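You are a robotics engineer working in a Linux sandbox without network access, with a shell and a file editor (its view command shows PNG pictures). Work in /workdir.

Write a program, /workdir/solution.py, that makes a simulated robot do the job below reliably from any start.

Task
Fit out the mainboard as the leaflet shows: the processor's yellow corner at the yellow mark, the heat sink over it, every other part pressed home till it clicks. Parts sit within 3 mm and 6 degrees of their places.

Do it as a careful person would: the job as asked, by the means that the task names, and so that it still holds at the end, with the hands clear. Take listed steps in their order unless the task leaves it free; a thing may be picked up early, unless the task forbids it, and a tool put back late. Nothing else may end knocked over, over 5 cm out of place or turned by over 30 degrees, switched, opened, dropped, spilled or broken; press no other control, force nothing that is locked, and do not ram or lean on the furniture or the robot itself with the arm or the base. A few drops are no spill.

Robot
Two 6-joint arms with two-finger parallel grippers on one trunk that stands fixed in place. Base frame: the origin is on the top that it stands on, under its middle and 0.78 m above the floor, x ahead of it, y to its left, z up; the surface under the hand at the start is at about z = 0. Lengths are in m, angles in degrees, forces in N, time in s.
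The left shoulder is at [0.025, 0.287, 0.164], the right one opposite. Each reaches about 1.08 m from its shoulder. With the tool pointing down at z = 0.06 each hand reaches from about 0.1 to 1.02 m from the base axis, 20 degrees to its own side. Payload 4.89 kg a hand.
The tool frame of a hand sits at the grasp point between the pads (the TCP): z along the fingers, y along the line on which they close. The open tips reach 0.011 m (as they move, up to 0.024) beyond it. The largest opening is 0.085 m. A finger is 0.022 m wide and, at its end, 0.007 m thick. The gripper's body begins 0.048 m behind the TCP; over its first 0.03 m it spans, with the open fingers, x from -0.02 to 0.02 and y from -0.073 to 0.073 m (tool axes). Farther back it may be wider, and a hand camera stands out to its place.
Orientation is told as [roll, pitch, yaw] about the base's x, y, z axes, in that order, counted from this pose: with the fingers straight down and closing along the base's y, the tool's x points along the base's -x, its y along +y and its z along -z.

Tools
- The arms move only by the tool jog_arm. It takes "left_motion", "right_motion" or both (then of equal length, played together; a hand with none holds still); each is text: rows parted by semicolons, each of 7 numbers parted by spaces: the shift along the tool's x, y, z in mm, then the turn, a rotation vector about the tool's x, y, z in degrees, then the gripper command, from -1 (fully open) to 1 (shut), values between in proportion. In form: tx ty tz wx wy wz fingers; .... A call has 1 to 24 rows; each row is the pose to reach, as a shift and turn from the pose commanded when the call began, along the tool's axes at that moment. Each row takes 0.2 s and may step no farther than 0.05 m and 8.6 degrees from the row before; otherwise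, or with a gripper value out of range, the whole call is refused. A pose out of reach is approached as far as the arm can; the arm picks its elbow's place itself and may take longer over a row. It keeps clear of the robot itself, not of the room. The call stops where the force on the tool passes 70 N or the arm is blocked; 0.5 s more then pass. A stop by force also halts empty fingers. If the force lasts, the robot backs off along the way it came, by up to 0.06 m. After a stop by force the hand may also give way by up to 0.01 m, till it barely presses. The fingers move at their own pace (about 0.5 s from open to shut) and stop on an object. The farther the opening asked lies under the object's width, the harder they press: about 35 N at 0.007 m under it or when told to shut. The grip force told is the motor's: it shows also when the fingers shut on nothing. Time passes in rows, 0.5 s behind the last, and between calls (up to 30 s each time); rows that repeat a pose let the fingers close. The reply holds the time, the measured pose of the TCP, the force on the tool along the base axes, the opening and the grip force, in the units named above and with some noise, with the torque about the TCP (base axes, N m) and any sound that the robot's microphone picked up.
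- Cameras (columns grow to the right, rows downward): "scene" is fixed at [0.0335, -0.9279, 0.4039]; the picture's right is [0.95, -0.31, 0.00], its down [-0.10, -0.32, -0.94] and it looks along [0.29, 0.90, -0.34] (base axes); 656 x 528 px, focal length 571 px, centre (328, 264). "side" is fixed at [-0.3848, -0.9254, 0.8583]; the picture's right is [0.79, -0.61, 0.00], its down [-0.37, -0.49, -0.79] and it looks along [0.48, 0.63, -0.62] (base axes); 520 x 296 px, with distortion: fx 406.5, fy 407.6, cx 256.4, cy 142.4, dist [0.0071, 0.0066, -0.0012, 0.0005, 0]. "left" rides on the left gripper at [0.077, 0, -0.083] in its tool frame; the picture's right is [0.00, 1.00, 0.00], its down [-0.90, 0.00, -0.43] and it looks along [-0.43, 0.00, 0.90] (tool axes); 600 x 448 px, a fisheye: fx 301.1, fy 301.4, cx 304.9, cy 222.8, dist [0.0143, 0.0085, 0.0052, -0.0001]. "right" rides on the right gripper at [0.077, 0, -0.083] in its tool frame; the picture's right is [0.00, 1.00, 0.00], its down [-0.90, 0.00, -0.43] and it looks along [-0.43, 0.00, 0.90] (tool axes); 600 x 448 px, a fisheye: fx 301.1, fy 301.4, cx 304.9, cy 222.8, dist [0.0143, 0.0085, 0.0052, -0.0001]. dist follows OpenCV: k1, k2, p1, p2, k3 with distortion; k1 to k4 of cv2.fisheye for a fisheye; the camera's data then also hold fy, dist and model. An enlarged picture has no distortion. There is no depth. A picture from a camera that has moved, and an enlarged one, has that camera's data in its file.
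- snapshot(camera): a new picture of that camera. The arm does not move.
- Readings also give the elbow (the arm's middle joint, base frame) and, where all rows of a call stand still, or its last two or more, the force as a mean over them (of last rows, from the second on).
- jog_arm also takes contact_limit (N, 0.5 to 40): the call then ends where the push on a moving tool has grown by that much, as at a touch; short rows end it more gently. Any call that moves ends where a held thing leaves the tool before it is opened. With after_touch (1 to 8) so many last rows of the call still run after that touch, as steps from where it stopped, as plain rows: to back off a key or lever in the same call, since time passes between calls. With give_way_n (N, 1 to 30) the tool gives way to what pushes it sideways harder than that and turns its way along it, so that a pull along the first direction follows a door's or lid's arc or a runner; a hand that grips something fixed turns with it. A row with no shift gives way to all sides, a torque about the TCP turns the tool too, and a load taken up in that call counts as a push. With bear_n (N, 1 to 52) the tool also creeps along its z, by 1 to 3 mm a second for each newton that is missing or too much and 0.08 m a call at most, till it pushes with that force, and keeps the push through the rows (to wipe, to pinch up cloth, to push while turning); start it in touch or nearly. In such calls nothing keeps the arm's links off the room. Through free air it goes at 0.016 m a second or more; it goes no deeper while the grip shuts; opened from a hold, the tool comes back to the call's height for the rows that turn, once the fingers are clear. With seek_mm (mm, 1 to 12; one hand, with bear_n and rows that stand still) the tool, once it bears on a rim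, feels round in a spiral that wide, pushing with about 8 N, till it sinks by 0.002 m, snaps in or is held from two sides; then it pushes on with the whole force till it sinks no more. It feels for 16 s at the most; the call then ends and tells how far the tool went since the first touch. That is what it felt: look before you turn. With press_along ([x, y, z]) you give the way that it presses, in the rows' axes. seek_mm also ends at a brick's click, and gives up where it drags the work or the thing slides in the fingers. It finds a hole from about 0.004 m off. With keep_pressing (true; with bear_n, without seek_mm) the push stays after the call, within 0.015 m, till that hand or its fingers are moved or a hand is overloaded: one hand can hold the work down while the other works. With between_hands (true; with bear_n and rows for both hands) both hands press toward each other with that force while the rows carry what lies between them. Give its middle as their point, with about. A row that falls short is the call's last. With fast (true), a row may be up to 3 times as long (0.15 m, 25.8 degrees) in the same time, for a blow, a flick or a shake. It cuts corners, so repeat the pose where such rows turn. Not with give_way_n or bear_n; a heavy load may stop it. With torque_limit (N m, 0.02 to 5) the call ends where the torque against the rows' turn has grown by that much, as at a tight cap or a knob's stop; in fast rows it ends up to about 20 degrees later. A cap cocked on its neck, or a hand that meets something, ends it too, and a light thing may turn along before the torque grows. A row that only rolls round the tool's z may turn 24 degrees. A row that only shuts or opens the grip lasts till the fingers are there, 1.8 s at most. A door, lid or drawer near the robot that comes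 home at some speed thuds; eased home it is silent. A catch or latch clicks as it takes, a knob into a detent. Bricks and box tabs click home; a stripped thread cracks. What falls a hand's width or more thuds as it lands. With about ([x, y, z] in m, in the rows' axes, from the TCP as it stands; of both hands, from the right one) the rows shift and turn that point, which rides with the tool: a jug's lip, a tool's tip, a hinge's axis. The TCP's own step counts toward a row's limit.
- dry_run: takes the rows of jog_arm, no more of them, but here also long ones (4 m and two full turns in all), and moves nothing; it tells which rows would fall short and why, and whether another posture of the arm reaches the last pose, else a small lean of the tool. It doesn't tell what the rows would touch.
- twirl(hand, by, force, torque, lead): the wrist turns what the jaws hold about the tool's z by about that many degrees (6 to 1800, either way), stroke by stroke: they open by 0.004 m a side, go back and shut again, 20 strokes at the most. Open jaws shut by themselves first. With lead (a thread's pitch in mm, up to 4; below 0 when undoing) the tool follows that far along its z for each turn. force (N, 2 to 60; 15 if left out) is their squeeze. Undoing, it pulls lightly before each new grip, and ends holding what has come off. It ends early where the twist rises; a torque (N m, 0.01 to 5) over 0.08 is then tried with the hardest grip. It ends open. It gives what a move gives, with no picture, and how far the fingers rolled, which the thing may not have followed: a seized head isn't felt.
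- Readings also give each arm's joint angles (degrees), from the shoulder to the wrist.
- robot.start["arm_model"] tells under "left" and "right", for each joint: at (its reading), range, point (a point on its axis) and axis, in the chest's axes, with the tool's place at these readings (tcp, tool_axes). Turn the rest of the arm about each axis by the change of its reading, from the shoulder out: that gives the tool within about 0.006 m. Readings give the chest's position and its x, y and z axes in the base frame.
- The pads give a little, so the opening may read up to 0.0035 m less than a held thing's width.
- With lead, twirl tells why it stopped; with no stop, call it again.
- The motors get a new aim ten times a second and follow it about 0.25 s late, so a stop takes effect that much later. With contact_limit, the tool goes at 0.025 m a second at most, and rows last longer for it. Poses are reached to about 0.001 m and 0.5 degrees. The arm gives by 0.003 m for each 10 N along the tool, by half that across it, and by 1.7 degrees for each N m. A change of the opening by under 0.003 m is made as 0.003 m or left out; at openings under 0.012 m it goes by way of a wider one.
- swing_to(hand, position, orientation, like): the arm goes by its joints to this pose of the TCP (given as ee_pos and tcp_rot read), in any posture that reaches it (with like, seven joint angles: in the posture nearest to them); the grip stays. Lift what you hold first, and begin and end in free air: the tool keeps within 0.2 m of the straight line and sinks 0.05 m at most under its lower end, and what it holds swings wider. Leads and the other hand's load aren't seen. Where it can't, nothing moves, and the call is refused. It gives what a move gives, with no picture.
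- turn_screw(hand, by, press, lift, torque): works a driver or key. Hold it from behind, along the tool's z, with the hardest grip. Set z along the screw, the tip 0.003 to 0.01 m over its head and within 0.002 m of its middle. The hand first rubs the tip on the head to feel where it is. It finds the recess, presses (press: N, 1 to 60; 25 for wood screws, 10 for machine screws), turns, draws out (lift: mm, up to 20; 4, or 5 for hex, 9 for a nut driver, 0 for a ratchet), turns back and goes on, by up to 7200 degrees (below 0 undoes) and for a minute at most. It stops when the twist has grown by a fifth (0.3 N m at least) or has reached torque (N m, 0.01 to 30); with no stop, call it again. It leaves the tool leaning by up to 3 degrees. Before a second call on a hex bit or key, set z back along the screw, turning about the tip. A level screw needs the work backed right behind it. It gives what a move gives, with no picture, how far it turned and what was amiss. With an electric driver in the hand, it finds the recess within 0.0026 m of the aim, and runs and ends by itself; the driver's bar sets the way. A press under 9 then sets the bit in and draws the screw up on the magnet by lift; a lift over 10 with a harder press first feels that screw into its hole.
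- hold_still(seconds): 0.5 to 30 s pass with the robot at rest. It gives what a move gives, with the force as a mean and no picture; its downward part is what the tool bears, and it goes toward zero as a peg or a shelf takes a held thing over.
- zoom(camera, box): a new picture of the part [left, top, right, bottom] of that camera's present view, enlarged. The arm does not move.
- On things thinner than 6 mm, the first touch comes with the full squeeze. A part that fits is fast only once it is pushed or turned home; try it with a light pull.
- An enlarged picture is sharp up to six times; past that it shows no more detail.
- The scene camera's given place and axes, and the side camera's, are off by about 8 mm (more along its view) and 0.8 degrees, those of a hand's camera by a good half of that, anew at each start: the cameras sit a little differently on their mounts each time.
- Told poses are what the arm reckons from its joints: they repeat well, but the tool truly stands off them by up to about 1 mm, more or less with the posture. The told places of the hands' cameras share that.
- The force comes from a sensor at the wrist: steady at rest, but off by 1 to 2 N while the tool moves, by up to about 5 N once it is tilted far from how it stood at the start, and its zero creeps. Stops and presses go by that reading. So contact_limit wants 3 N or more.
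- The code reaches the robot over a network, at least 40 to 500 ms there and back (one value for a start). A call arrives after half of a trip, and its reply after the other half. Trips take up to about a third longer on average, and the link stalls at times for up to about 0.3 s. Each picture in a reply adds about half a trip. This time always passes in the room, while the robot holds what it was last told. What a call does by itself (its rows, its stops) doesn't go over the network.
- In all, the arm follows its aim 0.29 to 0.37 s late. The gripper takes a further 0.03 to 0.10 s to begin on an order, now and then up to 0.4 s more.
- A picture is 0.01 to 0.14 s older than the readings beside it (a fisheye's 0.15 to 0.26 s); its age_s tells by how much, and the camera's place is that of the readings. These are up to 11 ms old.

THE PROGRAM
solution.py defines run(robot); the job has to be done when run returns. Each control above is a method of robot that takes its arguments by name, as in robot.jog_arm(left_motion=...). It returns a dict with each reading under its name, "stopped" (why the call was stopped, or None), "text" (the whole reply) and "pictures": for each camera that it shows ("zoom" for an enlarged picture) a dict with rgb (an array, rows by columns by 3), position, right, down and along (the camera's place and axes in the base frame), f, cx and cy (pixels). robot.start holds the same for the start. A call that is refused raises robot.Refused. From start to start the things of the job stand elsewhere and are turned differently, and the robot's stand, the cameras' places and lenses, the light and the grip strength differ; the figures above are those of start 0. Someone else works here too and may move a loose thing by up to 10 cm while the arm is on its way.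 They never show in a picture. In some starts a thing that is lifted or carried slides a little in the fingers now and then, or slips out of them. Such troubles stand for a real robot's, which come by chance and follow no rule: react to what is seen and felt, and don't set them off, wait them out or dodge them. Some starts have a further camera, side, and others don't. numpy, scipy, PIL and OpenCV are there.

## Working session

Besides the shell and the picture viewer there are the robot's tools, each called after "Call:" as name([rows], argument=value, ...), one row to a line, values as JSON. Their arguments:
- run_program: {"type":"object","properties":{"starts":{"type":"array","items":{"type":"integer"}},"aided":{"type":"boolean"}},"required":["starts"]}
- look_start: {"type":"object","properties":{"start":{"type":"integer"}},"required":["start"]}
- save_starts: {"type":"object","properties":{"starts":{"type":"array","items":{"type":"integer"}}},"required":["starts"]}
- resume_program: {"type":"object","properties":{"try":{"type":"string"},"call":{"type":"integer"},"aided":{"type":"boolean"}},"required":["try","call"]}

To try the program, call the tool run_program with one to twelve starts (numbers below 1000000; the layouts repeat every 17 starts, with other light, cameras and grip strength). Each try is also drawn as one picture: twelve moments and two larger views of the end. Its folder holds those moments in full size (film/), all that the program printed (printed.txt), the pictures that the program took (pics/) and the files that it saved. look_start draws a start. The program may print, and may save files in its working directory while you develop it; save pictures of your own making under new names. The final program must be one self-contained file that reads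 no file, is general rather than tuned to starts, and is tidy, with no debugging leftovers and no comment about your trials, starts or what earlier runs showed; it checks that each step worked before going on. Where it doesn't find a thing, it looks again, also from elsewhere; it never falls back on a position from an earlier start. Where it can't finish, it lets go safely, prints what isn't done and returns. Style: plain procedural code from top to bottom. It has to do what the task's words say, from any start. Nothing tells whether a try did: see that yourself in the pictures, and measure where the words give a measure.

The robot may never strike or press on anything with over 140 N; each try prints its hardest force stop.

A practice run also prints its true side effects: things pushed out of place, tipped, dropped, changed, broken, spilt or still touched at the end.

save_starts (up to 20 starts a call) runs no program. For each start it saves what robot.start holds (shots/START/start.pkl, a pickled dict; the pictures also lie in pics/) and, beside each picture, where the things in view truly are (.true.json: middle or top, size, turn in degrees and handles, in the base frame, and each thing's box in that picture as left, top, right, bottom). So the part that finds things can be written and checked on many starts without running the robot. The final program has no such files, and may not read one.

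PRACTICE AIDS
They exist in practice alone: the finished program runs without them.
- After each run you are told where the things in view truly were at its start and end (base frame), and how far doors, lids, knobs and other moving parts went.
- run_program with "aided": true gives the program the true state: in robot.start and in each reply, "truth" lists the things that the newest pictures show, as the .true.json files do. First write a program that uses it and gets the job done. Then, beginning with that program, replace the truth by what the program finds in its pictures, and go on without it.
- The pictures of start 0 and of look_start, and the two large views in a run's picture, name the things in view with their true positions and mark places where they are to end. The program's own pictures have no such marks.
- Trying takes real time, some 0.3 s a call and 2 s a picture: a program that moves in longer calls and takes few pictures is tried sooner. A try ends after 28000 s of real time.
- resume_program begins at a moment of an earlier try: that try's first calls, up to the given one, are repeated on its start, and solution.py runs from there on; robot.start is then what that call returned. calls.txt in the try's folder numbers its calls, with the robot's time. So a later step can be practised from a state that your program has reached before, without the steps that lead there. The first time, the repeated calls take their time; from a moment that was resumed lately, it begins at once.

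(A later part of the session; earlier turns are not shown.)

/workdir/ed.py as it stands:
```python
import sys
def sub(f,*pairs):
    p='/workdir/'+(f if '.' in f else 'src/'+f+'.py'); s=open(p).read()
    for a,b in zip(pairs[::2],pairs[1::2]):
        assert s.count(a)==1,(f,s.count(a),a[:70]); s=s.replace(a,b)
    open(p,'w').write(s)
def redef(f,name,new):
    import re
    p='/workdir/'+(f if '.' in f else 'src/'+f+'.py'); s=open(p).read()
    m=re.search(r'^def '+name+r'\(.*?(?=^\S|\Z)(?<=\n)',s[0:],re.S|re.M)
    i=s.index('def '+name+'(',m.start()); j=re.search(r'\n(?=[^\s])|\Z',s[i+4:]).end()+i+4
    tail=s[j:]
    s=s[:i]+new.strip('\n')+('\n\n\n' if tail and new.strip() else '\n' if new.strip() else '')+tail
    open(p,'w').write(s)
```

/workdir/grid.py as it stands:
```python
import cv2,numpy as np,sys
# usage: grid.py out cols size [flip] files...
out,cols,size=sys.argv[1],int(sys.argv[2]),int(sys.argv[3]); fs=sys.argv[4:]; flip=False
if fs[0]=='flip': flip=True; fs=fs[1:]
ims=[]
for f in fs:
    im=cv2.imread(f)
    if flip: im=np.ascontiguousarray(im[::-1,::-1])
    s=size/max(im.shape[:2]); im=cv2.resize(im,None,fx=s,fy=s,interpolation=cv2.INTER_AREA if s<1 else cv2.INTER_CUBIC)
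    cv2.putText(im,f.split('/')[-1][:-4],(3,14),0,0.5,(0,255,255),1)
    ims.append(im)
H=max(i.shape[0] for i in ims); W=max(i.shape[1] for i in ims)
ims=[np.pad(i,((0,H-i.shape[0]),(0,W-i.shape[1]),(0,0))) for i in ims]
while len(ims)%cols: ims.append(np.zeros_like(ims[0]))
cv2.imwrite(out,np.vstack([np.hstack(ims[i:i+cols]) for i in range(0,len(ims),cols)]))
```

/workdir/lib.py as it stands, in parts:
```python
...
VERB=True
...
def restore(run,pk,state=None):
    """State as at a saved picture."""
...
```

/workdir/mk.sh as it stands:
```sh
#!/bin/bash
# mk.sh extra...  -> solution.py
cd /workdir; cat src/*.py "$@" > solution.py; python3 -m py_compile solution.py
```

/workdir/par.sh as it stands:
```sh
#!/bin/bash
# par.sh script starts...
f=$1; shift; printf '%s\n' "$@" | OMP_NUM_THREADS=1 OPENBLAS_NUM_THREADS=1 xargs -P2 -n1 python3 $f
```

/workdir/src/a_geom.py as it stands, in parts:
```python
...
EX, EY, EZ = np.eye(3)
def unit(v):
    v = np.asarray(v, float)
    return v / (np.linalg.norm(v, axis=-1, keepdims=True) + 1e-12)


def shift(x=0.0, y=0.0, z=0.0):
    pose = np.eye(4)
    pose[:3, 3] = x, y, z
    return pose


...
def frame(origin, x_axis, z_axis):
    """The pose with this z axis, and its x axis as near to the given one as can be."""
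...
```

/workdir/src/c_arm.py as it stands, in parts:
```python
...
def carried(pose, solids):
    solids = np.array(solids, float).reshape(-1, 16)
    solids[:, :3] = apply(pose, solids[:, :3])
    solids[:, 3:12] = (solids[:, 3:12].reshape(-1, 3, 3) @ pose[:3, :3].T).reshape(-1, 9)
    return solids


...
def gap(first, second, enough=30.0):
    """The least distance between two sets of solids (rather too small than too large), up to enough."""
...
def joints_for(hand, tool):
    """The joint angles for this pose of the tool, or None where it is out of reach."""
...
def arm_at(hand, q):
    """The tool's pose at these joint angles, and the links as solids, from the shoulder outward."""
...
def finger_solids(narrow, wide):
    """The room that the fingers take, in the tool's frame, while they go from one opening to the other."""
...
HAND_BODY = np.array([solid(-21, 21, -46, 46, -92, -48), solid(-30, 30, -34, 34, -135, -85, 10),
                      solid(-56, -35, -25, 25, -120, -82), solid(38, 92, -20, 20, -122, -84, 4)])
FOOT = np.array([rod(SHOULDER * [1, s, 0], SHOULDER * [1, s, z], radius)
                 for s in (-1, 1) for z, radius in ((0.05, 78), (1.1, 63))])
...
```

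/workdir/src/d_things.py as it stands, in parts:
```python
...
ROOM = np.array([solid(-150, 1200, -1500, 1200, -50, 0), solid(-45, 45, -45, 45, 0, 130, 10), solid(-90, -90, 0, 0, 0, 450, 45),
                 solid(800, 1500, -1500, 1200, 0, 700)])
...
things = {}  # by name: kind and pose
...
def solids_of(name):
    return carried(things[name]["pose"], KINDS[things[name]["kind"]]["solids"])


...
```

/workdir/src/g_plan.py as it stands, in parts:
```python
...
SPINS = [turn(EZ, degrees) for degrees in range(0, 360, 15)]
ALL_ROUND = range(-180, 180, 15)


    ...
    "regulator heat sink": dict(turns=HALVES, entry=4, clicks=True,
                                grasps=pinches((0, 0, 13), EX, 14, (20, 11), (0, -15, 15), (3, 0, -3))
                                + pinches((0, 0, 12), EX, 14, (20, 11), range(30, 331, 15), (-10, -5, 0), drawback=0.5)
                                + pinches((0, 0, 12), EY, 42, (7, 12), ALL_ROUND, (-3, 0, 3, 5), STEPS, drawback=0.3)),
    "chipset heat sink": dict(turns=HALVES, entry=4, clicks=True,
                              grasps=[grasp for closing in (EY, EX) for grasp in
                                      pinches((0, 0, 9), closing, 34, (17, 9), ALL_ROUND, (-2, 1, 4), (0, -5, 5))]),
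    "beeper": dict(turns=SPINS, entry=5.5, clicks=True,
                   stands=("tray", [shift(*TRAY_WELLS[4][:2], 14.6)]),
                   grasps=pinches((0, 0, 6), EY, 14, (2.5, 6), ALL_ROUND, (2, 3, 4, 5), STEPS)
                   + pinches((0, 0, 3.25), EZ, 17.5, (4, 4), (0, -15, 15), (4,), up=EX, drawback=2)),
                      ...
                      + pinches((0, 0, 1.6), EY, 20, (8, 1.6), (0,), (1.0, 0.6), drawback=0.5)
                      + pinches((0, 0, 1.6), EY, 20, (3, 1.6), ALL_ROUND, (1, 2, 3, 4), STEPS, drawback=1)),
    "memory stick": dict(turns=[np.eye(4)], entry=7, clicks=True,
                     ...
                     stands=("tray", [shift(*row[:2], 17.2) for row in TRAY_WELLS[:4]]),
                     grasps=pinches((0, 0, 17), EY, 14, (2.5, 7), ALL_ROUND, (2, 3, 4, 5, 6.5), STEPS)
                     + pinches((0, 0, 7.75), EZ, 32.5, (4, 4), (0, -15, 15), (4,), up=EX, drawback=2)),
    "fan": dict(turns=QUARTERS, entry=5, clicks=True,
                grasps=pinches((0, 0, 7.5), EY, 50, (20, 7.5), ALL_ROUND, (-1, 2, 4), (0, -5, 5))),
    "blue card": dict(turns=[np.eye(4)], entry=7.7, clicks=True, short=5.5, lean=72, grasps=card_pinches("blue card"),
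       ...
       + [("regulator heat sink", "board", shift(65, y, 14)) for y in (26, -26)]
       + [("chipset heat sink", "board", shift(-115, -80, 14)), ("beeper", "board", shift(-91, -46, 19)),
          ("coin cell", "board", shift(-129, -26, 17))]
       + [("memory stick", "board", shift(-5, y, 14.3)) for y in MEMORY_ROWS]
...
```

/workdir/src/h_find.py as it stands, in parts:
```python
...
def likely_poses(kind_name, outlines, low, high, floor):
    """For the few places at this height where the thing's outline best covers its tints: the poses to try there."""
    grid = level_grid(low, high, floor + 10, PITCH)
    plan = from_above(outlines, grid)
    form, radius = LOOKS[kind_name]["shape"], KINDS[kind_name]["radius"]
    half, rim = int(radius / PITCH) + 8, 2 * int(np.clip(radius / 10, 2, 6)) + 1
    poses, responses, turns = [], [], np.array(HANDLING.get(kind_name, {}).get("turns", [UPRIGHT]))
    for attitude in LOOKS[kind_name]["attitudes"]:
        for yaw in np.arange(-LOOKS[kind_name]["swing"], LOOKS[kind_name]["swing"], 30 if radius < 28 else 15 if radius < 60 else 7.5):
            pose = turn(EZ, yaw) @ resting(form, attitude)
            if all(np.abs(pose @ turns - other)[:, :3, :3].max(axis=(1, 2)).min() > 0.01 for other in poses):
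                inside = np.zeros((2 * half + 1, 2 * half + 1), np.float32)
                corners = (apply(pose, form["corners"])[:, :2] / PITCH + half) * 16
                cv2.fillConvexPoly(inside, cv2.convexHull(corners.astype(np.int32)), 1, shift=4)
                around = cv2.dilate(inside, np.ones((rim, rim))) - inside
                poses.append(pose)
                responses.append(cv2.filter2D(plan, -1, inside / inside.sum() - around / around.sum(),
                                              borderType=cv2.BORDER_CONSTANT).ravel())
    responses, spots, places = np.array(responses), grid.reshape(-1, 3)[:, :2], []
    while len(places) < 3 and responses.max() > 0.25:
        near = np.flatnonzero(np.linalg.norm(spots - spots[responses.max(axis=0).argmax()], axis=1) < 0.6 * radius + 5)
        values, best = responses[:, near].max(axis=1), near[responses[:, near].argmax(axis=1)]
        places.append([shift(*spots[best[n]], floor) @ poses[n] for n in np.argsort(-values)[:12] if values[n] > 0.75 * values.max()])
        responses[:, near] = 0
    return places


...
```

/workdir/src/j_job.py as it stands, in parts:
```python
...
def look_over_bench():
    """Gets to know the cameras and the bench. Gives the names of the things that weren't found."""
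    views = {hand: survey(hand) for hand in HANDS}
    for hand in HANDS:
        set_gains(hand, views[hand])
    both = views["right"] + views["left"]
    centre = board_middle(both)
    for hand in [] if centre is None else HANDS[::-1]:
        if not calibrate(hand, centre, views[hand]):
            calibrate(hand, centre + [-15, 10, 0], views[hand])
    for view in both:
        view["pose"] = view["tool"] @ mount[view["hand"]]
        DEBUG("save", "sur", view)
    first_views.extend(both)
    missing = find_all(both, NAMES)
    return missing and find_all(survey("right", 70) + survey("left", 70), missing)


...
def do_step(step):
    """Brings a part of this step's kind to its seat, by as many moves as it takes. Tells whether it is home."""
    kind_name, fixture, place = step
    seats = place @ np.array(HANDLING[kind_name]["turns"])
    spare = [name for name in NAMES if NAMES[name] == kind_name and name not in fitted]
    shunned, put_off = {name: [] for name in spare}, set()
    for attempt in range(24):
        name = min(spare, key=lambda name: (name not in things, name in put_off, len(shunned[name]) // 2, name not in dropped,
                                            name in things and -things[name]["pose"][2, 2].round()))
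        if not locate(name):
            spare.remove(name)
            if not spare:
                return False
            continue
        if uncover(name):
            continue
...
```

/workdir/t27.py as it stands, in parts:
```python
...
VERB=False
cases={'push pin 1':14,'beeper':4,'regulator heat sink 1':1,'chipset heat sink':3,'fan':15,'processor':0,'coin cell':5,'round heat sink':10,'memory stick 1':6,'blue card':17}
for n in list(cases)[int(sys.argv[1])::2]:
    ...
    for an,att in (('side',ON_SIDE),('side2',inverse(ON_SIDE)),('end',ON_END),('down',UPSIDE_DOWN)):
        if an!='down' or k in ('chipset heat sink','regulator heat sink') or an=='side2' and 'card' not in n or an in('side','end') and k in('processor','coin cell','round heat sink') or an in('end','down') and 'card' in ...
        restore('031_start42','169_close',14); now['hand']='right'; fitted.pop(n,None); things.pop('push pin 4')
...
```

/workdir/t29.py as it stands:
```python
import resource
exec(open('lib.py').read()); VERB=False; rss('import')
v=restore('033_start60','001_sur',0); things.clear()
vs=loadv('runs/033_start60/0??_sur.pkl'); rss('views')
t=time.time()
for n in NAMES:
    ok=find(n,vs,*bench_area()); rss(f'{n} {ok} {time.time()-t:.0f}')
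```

View /workdir/v/t.png

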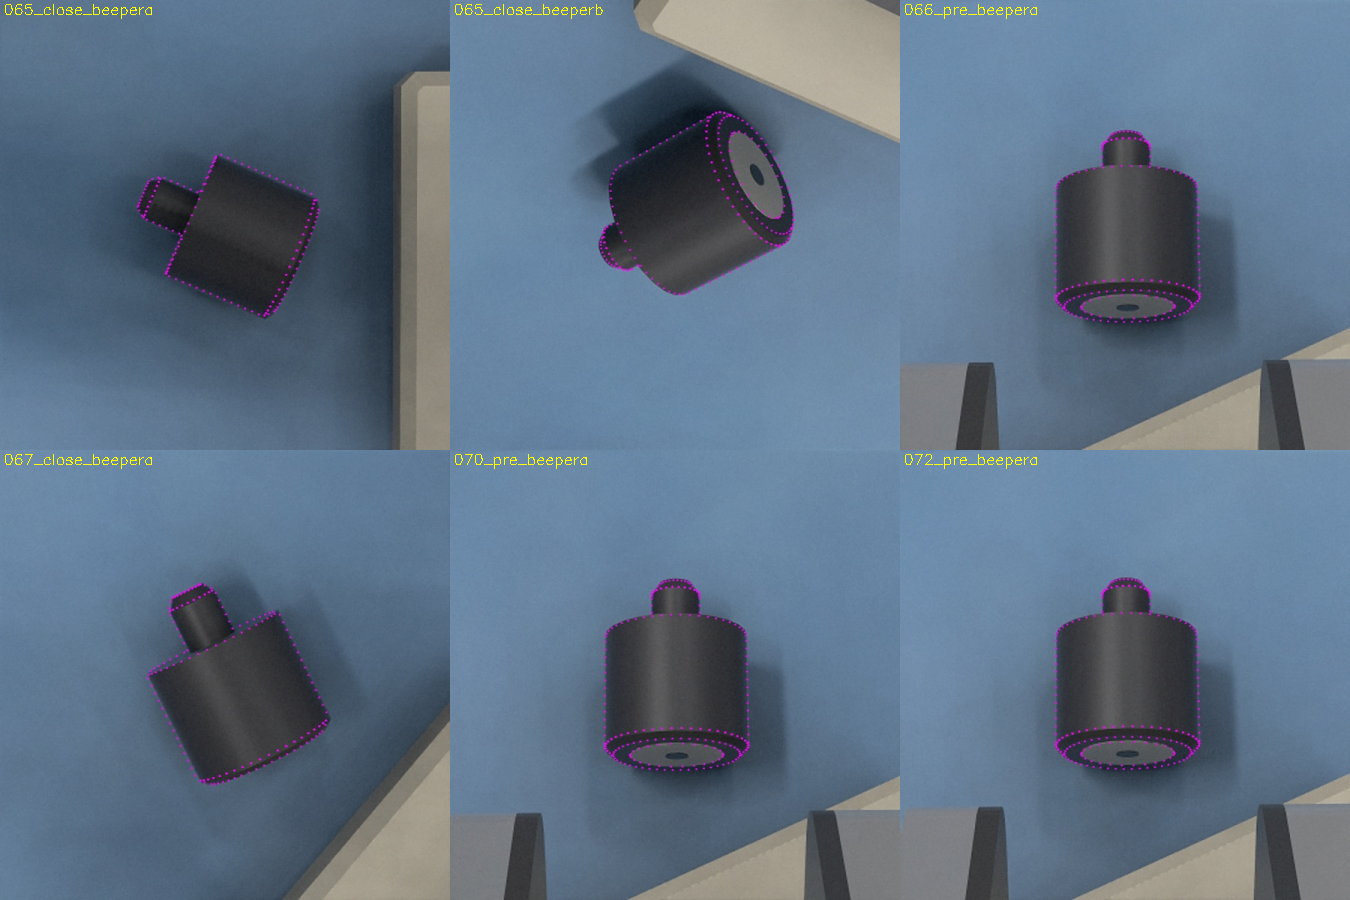

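```bash
cd /workdir; grep -h "disagrees" runs/03[1-3]*/log.txt | sed -E 's/ +/ /g' | cut -c1-200 | awk '{$1="";print}' | sort | uniq | head -50
```

```text
 disagrees left [-379. 704. 481.] -> [ 190. -362. 28.] 51 hort: row 24 (row 24: the arm would meet the robot's body; short by 0.012 m and 0.0 degrees; no clear posture reaches the last pose from
 disagrees left [-379. 704. 481.] -> [277. 104. 361.] 39 hort: row 7, 8, 9, 10, 11, 12, 13, 14, 15, 16, 17, 18, 19, 20, 21, 22, 23, 24 (row 7: the arm would meet the other arm; short by 0.078 m
 disagrees left [-379. 704. 481.] -> [381. 211. 361.] 33 hort: row 8, 9, 10, 11, 12, 13, 14, 15, 16, 17, 18, 19, 20, 21, 22, 23, 24 (row 8: the arm would meet the other arm; short by 0.09 m and
 disagrees left [-379. 704. 481.] -> [390. 226. 361.] 33 hort: row 8, 9, 10, 11, 12, 13, 14, 15, 16, 17, 18, 19, 20, 21, 22, 23, 24 (row 8: the arm would meet the other arm; short by 0.083 m and
 disagrees left [-379. 704. 481.] -> [419. 287. 361.] 31 hort: row 8, 9, 10, 11, 12, 13, 14, 15, 16, 17, 18, 19, 20, 21, 22, 23, 24 (row 8: the arm would meet the other arm; short by 0.043 m and
 disagrees left [-379. 704. 481.] -> [429. 317. 361.] 31 hort: row 8, 9, 10, 11, 12, 13, 14, 15, 16, 17, 18, 19, 20, 21, 22, 23, 24 (row 8: the arm would meet the other arm; short by 0.045 m and
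 disagrees left [-379. 704. 481.] -> [437. 355. 361.] 52 hort: row 8, 9, 10, 11, 12, 13, 14, 15, 16, 17, 18, 19, 20, 21, 22, 23, 24 (row 8: the arm would meet the other arm; short by 0.064 m and
 disagrees left [-379. 704. 481.] -> [438. 483. 361.] 26 hort: row 9, 10, 11, 12, 13, 14, 15, 16, 17, 18, 19, 20, 21, 22, 23, 24 (row 9: the arm would meet the other arm; short by 0.041 m and 5.
 disagrees left [-379. 704. 481.] -> [514. 287. 191.] 35 hort: row 7, 8, 9, 10, 11, 12, 13, 14, 15, 16, 17, 18, 19, 20, 21, 22, 23, 24 (row 7: the arm would meet the other arm; short by 0.014 m
 disagrees left [-379. 704. 481.] -> [516. 302. 191.] 34 hort: row 7, 8, 9, 10, 11, 12, 13, 14, 15, 16, 17, 18, 19, 20, 21, 22, 23, 24 (row 7: the arm would meet the other arm; short by 0.004 m
 disagrees left [-379. 704. 481.] -> [525. 241. 177.] 37 hort: row 7, 8, 9, 10, 11, 12, 13, 14, 15, 16, 17, 18, 19, 20, 21, 22, 23, 24 (row 7: the arm would meet the other arm; short by 0.015 m
 disagrees left [-379. 704. 481.] -> [542. 334. 177.] 51 hort: row 8, 9, 10, 11, 12, 13, 14, 15, 16, 17, 18, 19, 20, 21, 22, 23, 24 (row 8: the arm would meet the other arm; short by 0.02 m and
 disagrees left [221. 277. 138.] -> [205. 270. 57.] 3 hort: row 3 (row 3: the arm would meet the robot's body; short by 0.013 m and 0.0 degrees; no clear posture reaches the last pose from here;
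 disagrees left [351. 656. 415.] -> [ 130. -263. 28.] 25 hort: row 24 (row 24: the arm would meet the robot's body; short by 0.017 m and 0.0 degrees; no clear posture reaches the last pose from
 disagrees left [351. 656. 415.] -> [ 130. -263. 28.] 35 hort: row 24 (row 24: the arm would meet the robot's body; short by 0.017 m and 0.0 degrees; no clear posture reaches the last pose from
 disagrees left [351. 656. 415.] -> [ 133. -265. 29.] 25 hort: row 24 (row 24: the arm would meet the robot's body; short by 0.022 m and 0.0 degrees; no clear posture reaches the last pose from
 disagrees left [351. 656. 415.] -> [ 136. -267. 29.] 35 hort: row 24 (row 24: the arm would meet the robot's body; short by 0.028 m and 0.0 degrees; no clear posture reaches the last pose from
 disagrees left [351. 656. 415.] -> [ 136. -267. 29.] 35 hort: row 24 (row 24: the arm would meet the robot's body; short by 0.031 m and 0.0 degrees; no clear posture reaches the last pose from
 disagrees left [351. 656. 415.] -> [ 136. -268. 29.] 44 hort: row 24 (row 24: the arm would meet the robot's body; short by 0.024 m and 2.0 degrees; no clear posture reaches the last pose from
 disagrees left [351. 656. 415.] -> [ 139. -269. 27.] 25 hort: row 24 (row 24: the arm would meet the robot's body; short by 0.031 m and 0.0 degrees; no clear posture reaches the last pose from
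 disagrees left [351. 656. 415.] -> [ 139. -269. 27.] 35 hort: row 24 (row 24: the arm would meet the robot's body; short by 0.03 m and 0.0 degrees; no clear posture reaches the last pose from h
 disagrees left [351. 656. 415.] -> [ 139. -269. 27.] 35 hort: row 24 (row 24: the arm would meet the robot's body; short by 0.031 m and 0.0 degrees; no clear posture reaches the last pose from
 disagrees left [351. 657. 415.] -> [ 209. -422. 30.] 28 hort: row 24 (row 24: the arm would meet the robot's body; short by 0.011 m and 0.0 degrees; no clear posture reaches the last pose from
 disagrees left [351. 657. 415.] -> [ 210. -425. 28.] 28 hort: row 24 (row 24: the arm would meet the robot's body; short by 0.008 m and 0.0 degrees; no clear posture reaches the last pose from
 disagrees left [351. 657. 415.] -> [ 211. -435. 73.] 46 hort: row 24 (row 24: the arm would meet the robot's body; short by 0.005 m and 1.0 degrees; no clear posture reaches the last pose from
 disagrees left [351. 657. 415.] -> [ 213. -427. 30.] 28 hort: row 24 (row 24: the arm would meet the robot's body; short by 0.01 m and 0.0 degrees; no clear posture reaches the last pose from h
 disagrees left [351. 657. 415.] -> [ 213. -427. 30.] 46 hort: row 24 (row 24: the arm would meet the robot's body; short by 0.01 m and 1.0 degrees; no clear posture reaches the last pose from h
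 disagrees right [ 274. -458. 122.] -> [ 212. -427. 30.] 21 short: row 21 (row 21: the arm would meet the robot's body; short by 0.006 m and 0.0 degrees; no clear posture reaches the last pose f
 disagrees right [ 351. -656. 415.] -> [290. 438. 69.] 27 short: row 23, 24 (row 23: the arm would meet the robot's body; short by 0.024 m and 1.0 degrees; no clear posture reaches the last pose
 disagrees right [ 351. -656. 416.] -> [313. 471. 72.] 28 short: row 24 (row 24: the arm would meet the robot's body; short by 0.003 m and 0.0 degrees; no clear posture reaches the last pose fro
 disagrees right [ 351. -656. 416.] -> [328. 476. 30.] 30 short: row 24 (row 24: the arm would meet the robot's body; short by 0.036 m and 0.0 degrees; no clear posture reaches the last pose fro
```

```bash
cd /workdir; cat > t30.py <<'E'
exec(open('lib.py').read()); VERB=False
restore('033_start57','066_pre',4)
n='beeper'; T=things[n]['pose']
ax=np.array([.4,.92,0]); z=-unit(ax+EZ)
for x in (EZ,-EZ):
    tool=frame(np.array([209,-185.6,34.9]),x,z)
    print([ (m,round(gap(carried(tool,finger_solids(18.5,18.5)),solids_of(m)),1),round(gap(carried(tool,HAND_BODY),solids_of(m)),1)) for m in things if gap(carried(tool,np.vstack([HAND_BODY,finger_solids(18.5,18.5)])),solids_of(m))<25])
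    fs=carried(tool,finger_solids(18.5,18.5))
    for k,f in enumerate(fs): 
        g=[gap(f[None],s[None]) for s in solids_of('board')]; print(k,round(min(g),1),solids_of('board')[np.argmin(g)][[0,1,2,12,13,14]].round(),round(gap(f[None],solids_of('chipset heat sink')),1))
ax=np.array([.83,-.55,0])
for p,t,short in (((136,-267,29),60,30),((130,-263,28),45,17),((139,-269,27),60,31)):
    z=-(ax*np.cos(np.radians(90-t))+EZ*np.sin(np.radians(90-t))); z=-(ax*np.sin(np.radians(t))+EZ*np.cos(np.radians(t)))
    for tt in (30,45,60):
        z=-(ax*np.sin(np.radians(tt))+EZ*np.cos(np.radians(tt)))
        tool=frame(np.array(p,float),EZ,z); q=joints_for('left',tool)
        if q is None: print(p,tt,None); continue
        L=arm_at('left',q)[1]; print(p,tt,q.round(),[round(gap(l[None],ROOM[1:2],300)) for l in L],[round(gap(l[None],ROOM[2:3],300)) for l in L],[round(gap(l[None],FOOT[:2],300)) for l in L])
E
python3 t30.py
```

```text
[('board', np.float64(2.4), np.float64(27.1)), ('chipset heat sink', np.float64(10.8), np.float64(21.1)), ('beeper', np.float64(2.0), 30.0)]
0 8.9 [310. -42.   4. 127. 146.   4.] 26.8
1 12.4 [310. -42.   4. 127. 146.   4.] 29.6
2 19.3 [ 201. -159.    8.   13.   13.    8.] 16.3
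3 23.1 [ 306. -159.   13.   27.    6.   14.] 21.3
4 2.4 [310. -42.   4. 127. 146.   4.] 20.4
5 8.6 [310. -42.   4. 127. 146.   4.] 23.4
6 15.3 [ 201. -159.    8.   13.   13.    8.] 10.8
7 20.8 [ 201. -159.    8.   13.   13.    8.] 16.7
[('board', np.float64(2.4), np.float64(6.3)), ('chipset heat sink', np.float64(10.8), np.float64(21.1)), ('beeper', np.float64(2.0), 30.0)]
0 2.4 [310. -42.   4. 127. 146.   4.] 20.4
1 8.6 [310. -42.   4. 127. 146.   4.] 23.4
2 15.3 [ 201. -159.    8.   13.   13.    8.] 10.8
3 20.8 [ 201. -159.    8.   13.   13.    8.] 16.7
4 8.9 [310. -42.   4. 127. 146.   4.] 26.8
5 12.4 [310. -42.   4. 127. 146.   4.] 29.6
6 19.3 [ 201. -159.    8.   13.   13.    8.] 16.3
7 23.1 [ 306. -159.   13.   27.    6.   14.] 21.3
(136, -267, 29) 30 [67. 48. 67. 89. 74. 30.] [241, 186, 247, 257, 240, 232, 260] [250, 68, 36, 213, 290, 274, 300] [-125, 23, 289, 300, 300, 300, 300]
(136, -267, 29) 45 [65. 57. 53. 70. 68. 23.] [236, 152, 197, 257, 286, 282, 293] [245, 79, 51, 224, 300, 300, 300] [-125, 23, 287, 300, 300, 300, 300]
(136, -267, 29) 60 [63. 68. 36. 48. 64. 16.] [233, 100, 125, 220, 300, 300, 300] [242, 87, 76, 236, 300, 300, 300] [-125, 23, 288, 300, 300, 300, 300]
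(130, -263, 28) 30 [67. 47. 68. 90. 74. 30.] [242, 189, 250, 255, 233, 226, 253] [251, 66, 35, 211, 283, 267, 300] [-125, 23, 289, 299, 300, 300, 300]
(130, -263, 28) 45 [65. 56. 55. 71. 68. 24.] [237, 156, 202, 257, 280, 275, 286] [246, 78, 49, 223, 300, 300, 300] [-125, 23, 287, 300, 300, 300, 300]
(130, -263, 28) 60 [64. 66. 39. 49. 64. 16.] [233, 106, 133, 224, 300, 300, 300] [242, 85, 72, 233, 300, 300, 300] [-125, 23, 288, 300, 300, 300, 300]
(139, -269, 27) 30 [67. 49. 66. 89. 74. 30.] [241, 184, 244, 257, 242, 234, 263] [250, 69, 37, 214, 294, 278, 300] [-125, 23, 288, 300, 300, 300, 300]
(139, -269, 27) 45 [65. 57. 53. 69. 69. 23.] [236, 150, 194, 256, 289, 284, 296] [245, 80, 53, 225, 300, 300, 300] [-125, 23, 287, 300, 300, 300, 300]
(139, -269, 27) 60 [63. 68. 35. 47. 65. 16.] [232, 97, 120, 217, 300, 300, 300] [241, 87, 77, 237, 300, 300, 300] [-125, 23, 288, 300, 300, 300, 300]
```

```bash
cd /workdir; ls runs/033_start47/0{68,70,72}*.jpg runs/033_start45/07[01]*.jpg; python3 grid.py v/t.png 3 450 runs/033_start47/068_close_coincella.jpg runs/033_start47/070_close_coincell[ab].jpg runs/033_start47/072_close_coincell[ab].jpg runs/033_start45/071_close_coincella.jpg
```

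```text
runs/033_start45/070_pre_coincella.jpg
runs/033_start45/071_close_coincella.jpg
runs/033_start45/071_close_coincellb.jpg
runs/033_start47/068_close_coincella.jpg
runs/033_start47/068_close_coincellb.jpg
runs/033_start47/070_close_coincella.jpg
runs/033_start47/070_close_coincellb.jpg
runs/033_start47/072_close_coincella.jpg
runs/033_start47/072_close_coincellb.jpg
```

View /workdir/v/t.png

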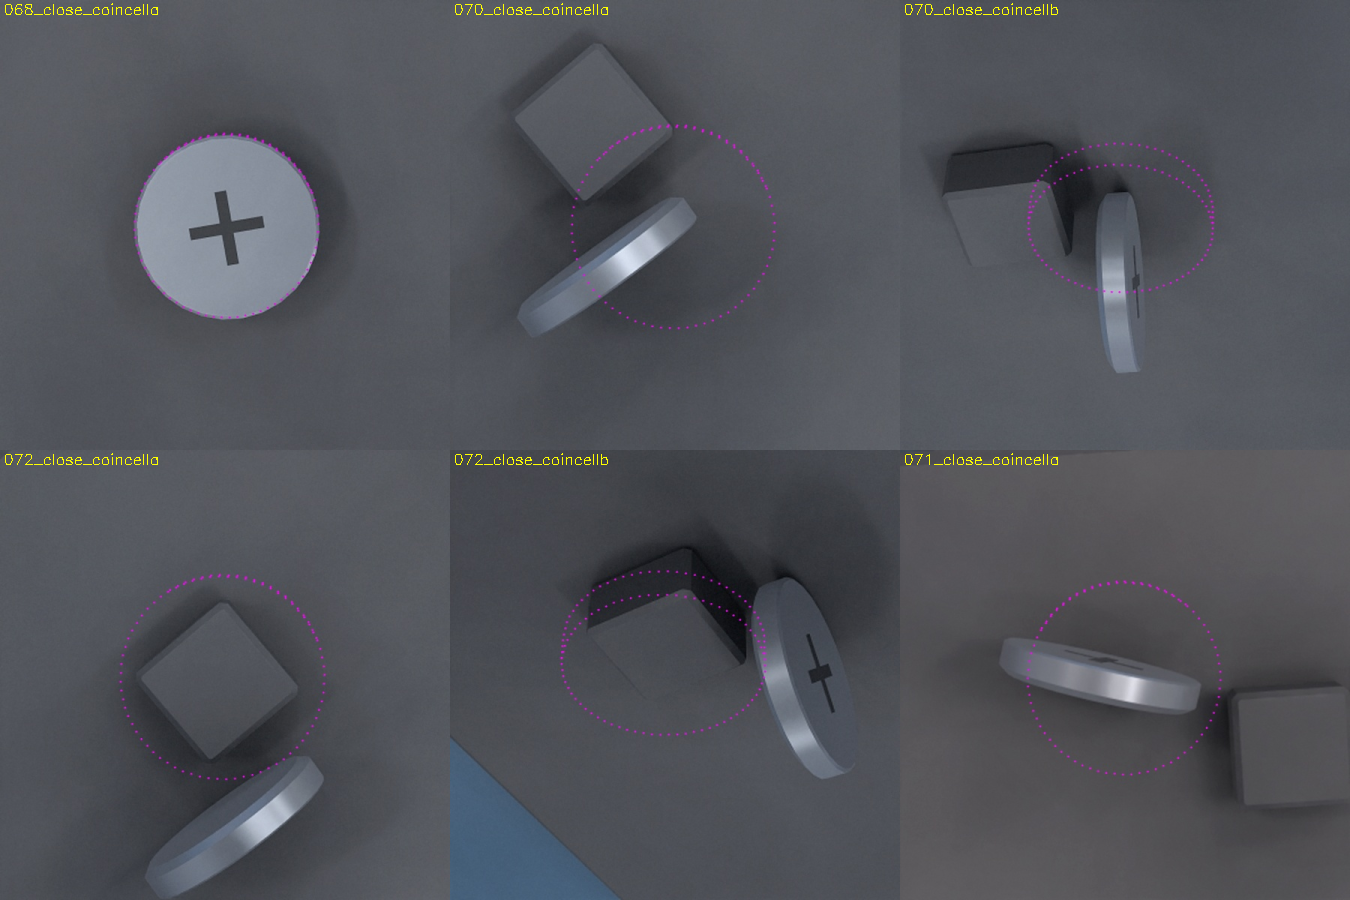

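```bash
cd /workdir; ls v | head -60; ls start0/pics; ls runs/00[1-4]* | head -40
```

```text
find0.png
find1.png
find10.png
find11.png
find2.png
find3.png
find4.png
find5.png
find6.png
find7.png
find8.png
find9.png
g.png
m0.png
m1.png
m2.png
m3.png
m4.png
m5.png
q2.txt
s.png
sc0.png
sc10.png
sc11.png
sc12.png
sc13.png
sc14.png
sc15.png
sc2.png
sc3.png
sc4.png
sc5.png
sc6.png
sc7.png
sc8.png
sc9.png
t.png
t13.png
t14.png
t2.png
t3.png
000_left.json
000_left.png
000_right.json
000_right.png
000_scene.json
000_scene.png
000_side.json
000_side.png
runs/002_start1:
pics

runs/003_start1:
a.pkl
a.png
calls.txt
film
film.png
pics
printed.txt
solution.py
z0.pkl
z0.png
z1.pkl
z1.png
z2.pkl
z2.png
z3.pkl
z3.png

runs/004_start1:
B0.pkl
B0.png
B1.pkl
B1.png
B2.pkl
B2.png
B3.pkl
B3.png
B4.pkl
B4.png
B5.pkl
B5.png
B6.pkl
B6.png
B7.pkl
B7.png
B8.pkl
B8.png
```

```bash
cd /workdir; python3 grid.py v/t.png 2 600 runs/003_start1/z[0-3].png; grep -n "zoom" runs/003_start1/solution.py | head
```

```text
33:        r=robot.zoom(camera='left',box=b); print(r['text'],list(r['pictures']),time.time()-t)
34:        z=r['pictures']['zoom']; print({k:(v if k!='rgb' else v.shape) for k,v in z.items()})
```

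View /workdir/v/t.png

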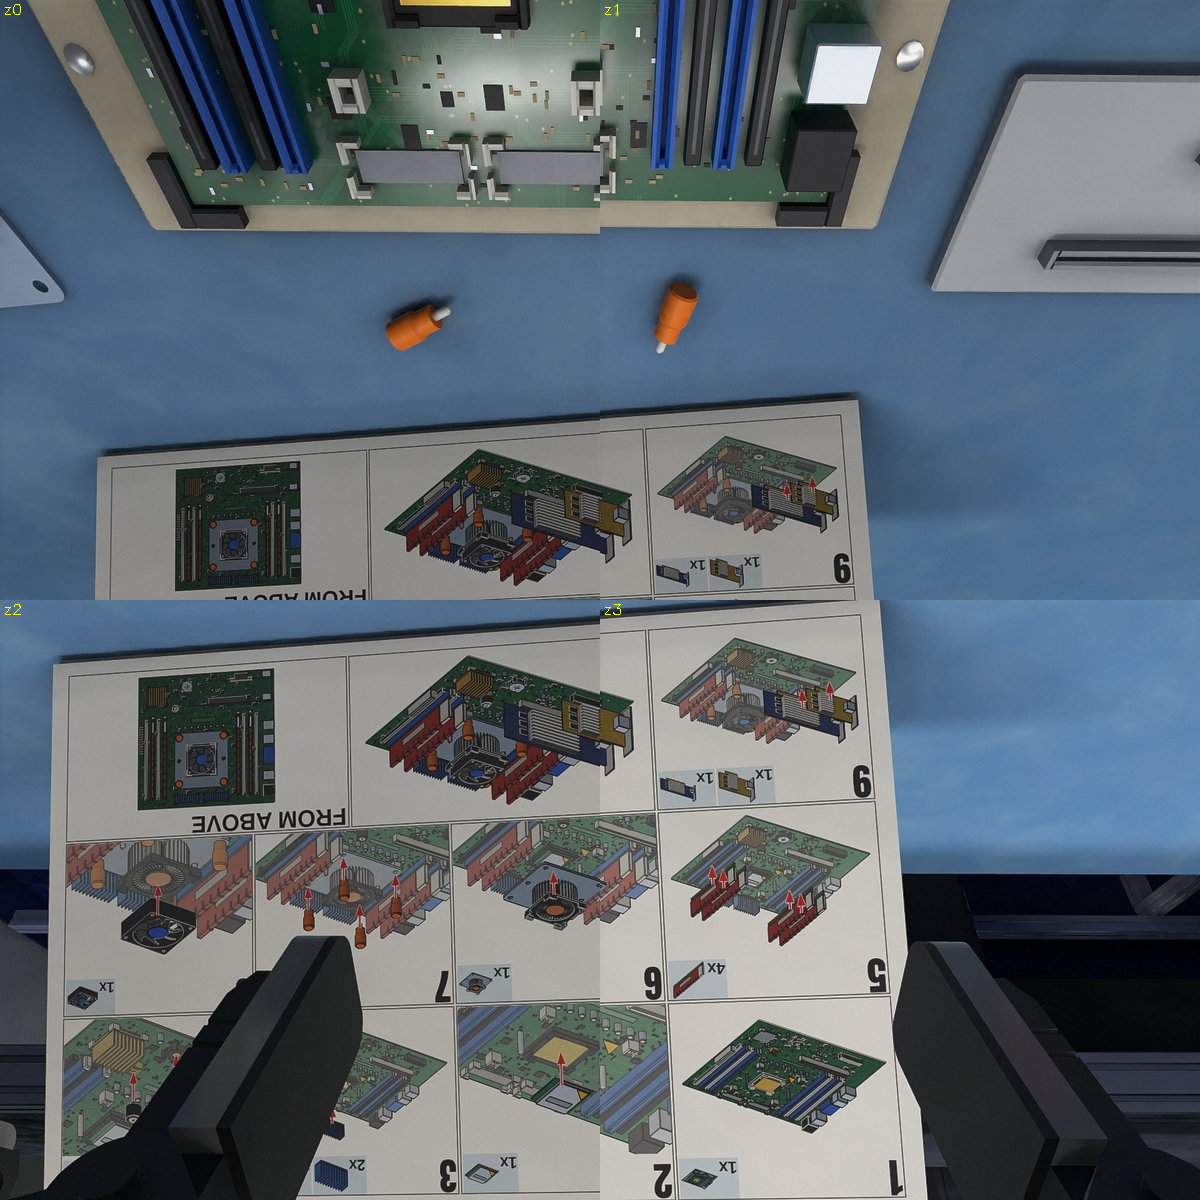

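```bash
cd /workdir; python3 - <<'E'
from ed import *
sub('g_plan','ALL_ROUND = range(-180, 180, 15)\n','ALL_ROUND, HALF_ROUND = range(-180, 180, 15), range(0, 181, 15)  # tilts; half will do for a part with two like sides\n',
'(20, 11), (0, -15, 15), (3, 0, -3))','(20, 11), (0, 15), (3, 0, -3))',
'range(30, 331, 15), (-10, -5, 0)','HALF_ROUND[2:], (-10, -5, 0)',
'42, (7, 12), ALL_ROUND','42, (7, 12), HALF_ROUND',
'34, (17, 9), ALL_ROUND','34, (17, 9), HALF_ROUND',
'14, (2.5, 6), ALL_ROUND','14, (2.5, 6), HALF_ROUND',
'20, (3, 1.6), ALL_ROUND','20, (3, 1.6), HALF_ROUND',
'14, (2.5, 7), ALL_ROUND','14, (2.5, 7), HALF_ROUND',
'50, (20, 7.5), ALL_ROUND','50, (20, 7.5), HALF_ROUND',
'''("chipset heat sink", "board", shift(-115, -80, 14)), ("beeper", "board", shift(-91, -46, 19)),
          ("coin cell", "board", shift(-129, -26, 17))]''','''("chipset heat sink", "board", shift(-115, -80, 14)), ("coin cell", "board", shift(-129, -26, 17)),
          ("beeper", "board", shift(-91, -46, 19))]''')
sub('h_find','''borderType=cv2.BORDER_CONSTANT).ravel())
    responses,''','''borderType=cv2.BORDER_CONSTANT).astype(np.float16).ravel())
    responses,''')
sub('j_job','first_views.extend(both)','first_views.extend(dict(view) for view in both)','range(24):\n        name','range(30):\n        name')
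E
grep -n "ALL_ROUND" src/*.py | cut -c1-120; OMP_NUM_THREADS=1 python3 t29.py | sed -n '3,6p;$p'
```

```text
src/g_plan.py:6:ALL_ROUND, HALF_ROUND = range(-180, 180, 15), range(0, 181, 15)  # tilts; half will do for a part with t
src/g_plan.py:52:                      + pinches((0, 0, 2.2), EX, 37.5, (15, 2.2), ALL_ROUND, (-4, -2, 0, 1.2, 3), STEPS
board True 4 259 MB peak 295
leaflet True 5 280 MB peak 330
round heat sink True 10 292 MB peak 339
blue card True 14 288 MB peak 366
beeper True 63 339 MB peak 404
```

```bash
cd /workdir; python3 - <<'E'
from ed import *
sub('g_plan','range(0, 181, 15)','range(0, -181, -15)','(20, 11), (0, 15)','(20, 11), (0, -15)')
E
sed -i "s/if an!='down' or k in ('chipset heat sink','regulator heat sink') or an=='side2'/if k in('processor','coin cell','round heat sink','memory stick','blue card') or an=='side2'/; s/'beeper':4/'beeper':5/; s/'coin cell':5/'coin cell':4/" t27.py; time ./par.sh t27.py 0 1
```

```text
push pin 1 side [('right', (1, -90, 0), None, 7), ('right', (1, -60, 1), 'tray', 17), ('right', (1, 0, 1), 'round heat sink', 3)] 4s
push pin 1 end [('right', (1, -60, 1), 'tray', 17), ('right', (1, 0, 1), 'round heat sink', 3)] 2s
beeper side [('right', (1, -90, 0), None, 7), ('right', (1, -45, 0), 'tray', 15), ('right', (1, -15, 1), 'board', 19)] 12s
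beeper end [('right', (1, -45, 1), 'tray', 15), ('right', (1, -15, 1), 'board', 19)] 4s
push pin 1 down [('right', (1, -120, 0), None, 12), ('right', (1, -60, 1), 'tray', 17), ('right', (1, 0, 1), 'round heat sink', 3)] 22s
regulator heat sink 1 side [('right', (1, -90, 0), None, 7), ('right', (1, -60, 1), None, 0), ('right', (0, -15, 1), 'board', 14)] 3s
regulator heat sink 1 end [('right', (0, -45, 1), None, 0), ('right', (0, -15, 1), 'board', 14)] 1s
regulator heat sink 1 down [('right', (0, -135, 1), None, 21), ('right', (0, -60, 1), None, 0), ('right', (0, -15, 1), 'board', 14)] 2s
fan side [('right', (1, -90, 0), None, 25), ('right', (1, -45, 1), None, 0), ('right', (1, 0, 0), 'round heat sink', 30)] 4s
fan end [('right', (1, -45, 1), None, 0), ('right', (1, 0, 0), 'round heat sink', 30)] 1s
fan down [('right', (1, -150, 1), None, 25), ('right', (1, -60, 1), None, 0), ('right', (1, 0, 1), 'round heat sink', 30)] 2s
beeper down [('right', (1, -120, 0), None, 12), ('right', (1, -105, 0), None, 7), ('right', (1, -45, 0), 'tray', 15), ('right', (1, -15, 1), 'board', 19)] 25s
chipset heat sink side [('right', (1, -90, 0), None, 17), ('right', (1, -45, 0), None, 0), ('right', (0, 0, 1), 'board', 14)] 3s
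chipset heat sink end [('right', (0, -45, 1), None, 0), ('right', (1, 0, 1), 'board', 14)] 1s
chipset heat sink down [('right', (0, -135, 1), None, 17), ('right', (0, -60, 1), None, 0), ('right', (1, 0, 1), 'board', 14)] 3s
real	0m48.714s
user	1m29.554s
sys	0m0.104s
```

```bash
cd /workdir; cat src/*.py | grep -v "DEBUG" | awk '{ if (length($0)>120) a++; if (length($0)>130) b++ } END {print NR, a, b}'; cat src/*.py | grep -c DEBUG; which black ruff yapf autopep8 pycodestyle pylint 2>/dev/null; python3 --version
```

```text
2366 74 11
46
Python 3.13.15
```

```bash
cd /workdir; ./mk.sh dbg.py; rm -rf bak/c12; cp -r src bak/c12
rm -rf runs/01[4-9]_* runs/02[0-3]_*; ls runs/0[23]*/state00.pk | sed 's/.*start//; s/\/.*//' | awk '{print $1%17}' | sort -un | tr '\n' ' '
```

```text
0 1 2 3 4 5 6 7 8 9 10 11 12 13 14 15 16 
```

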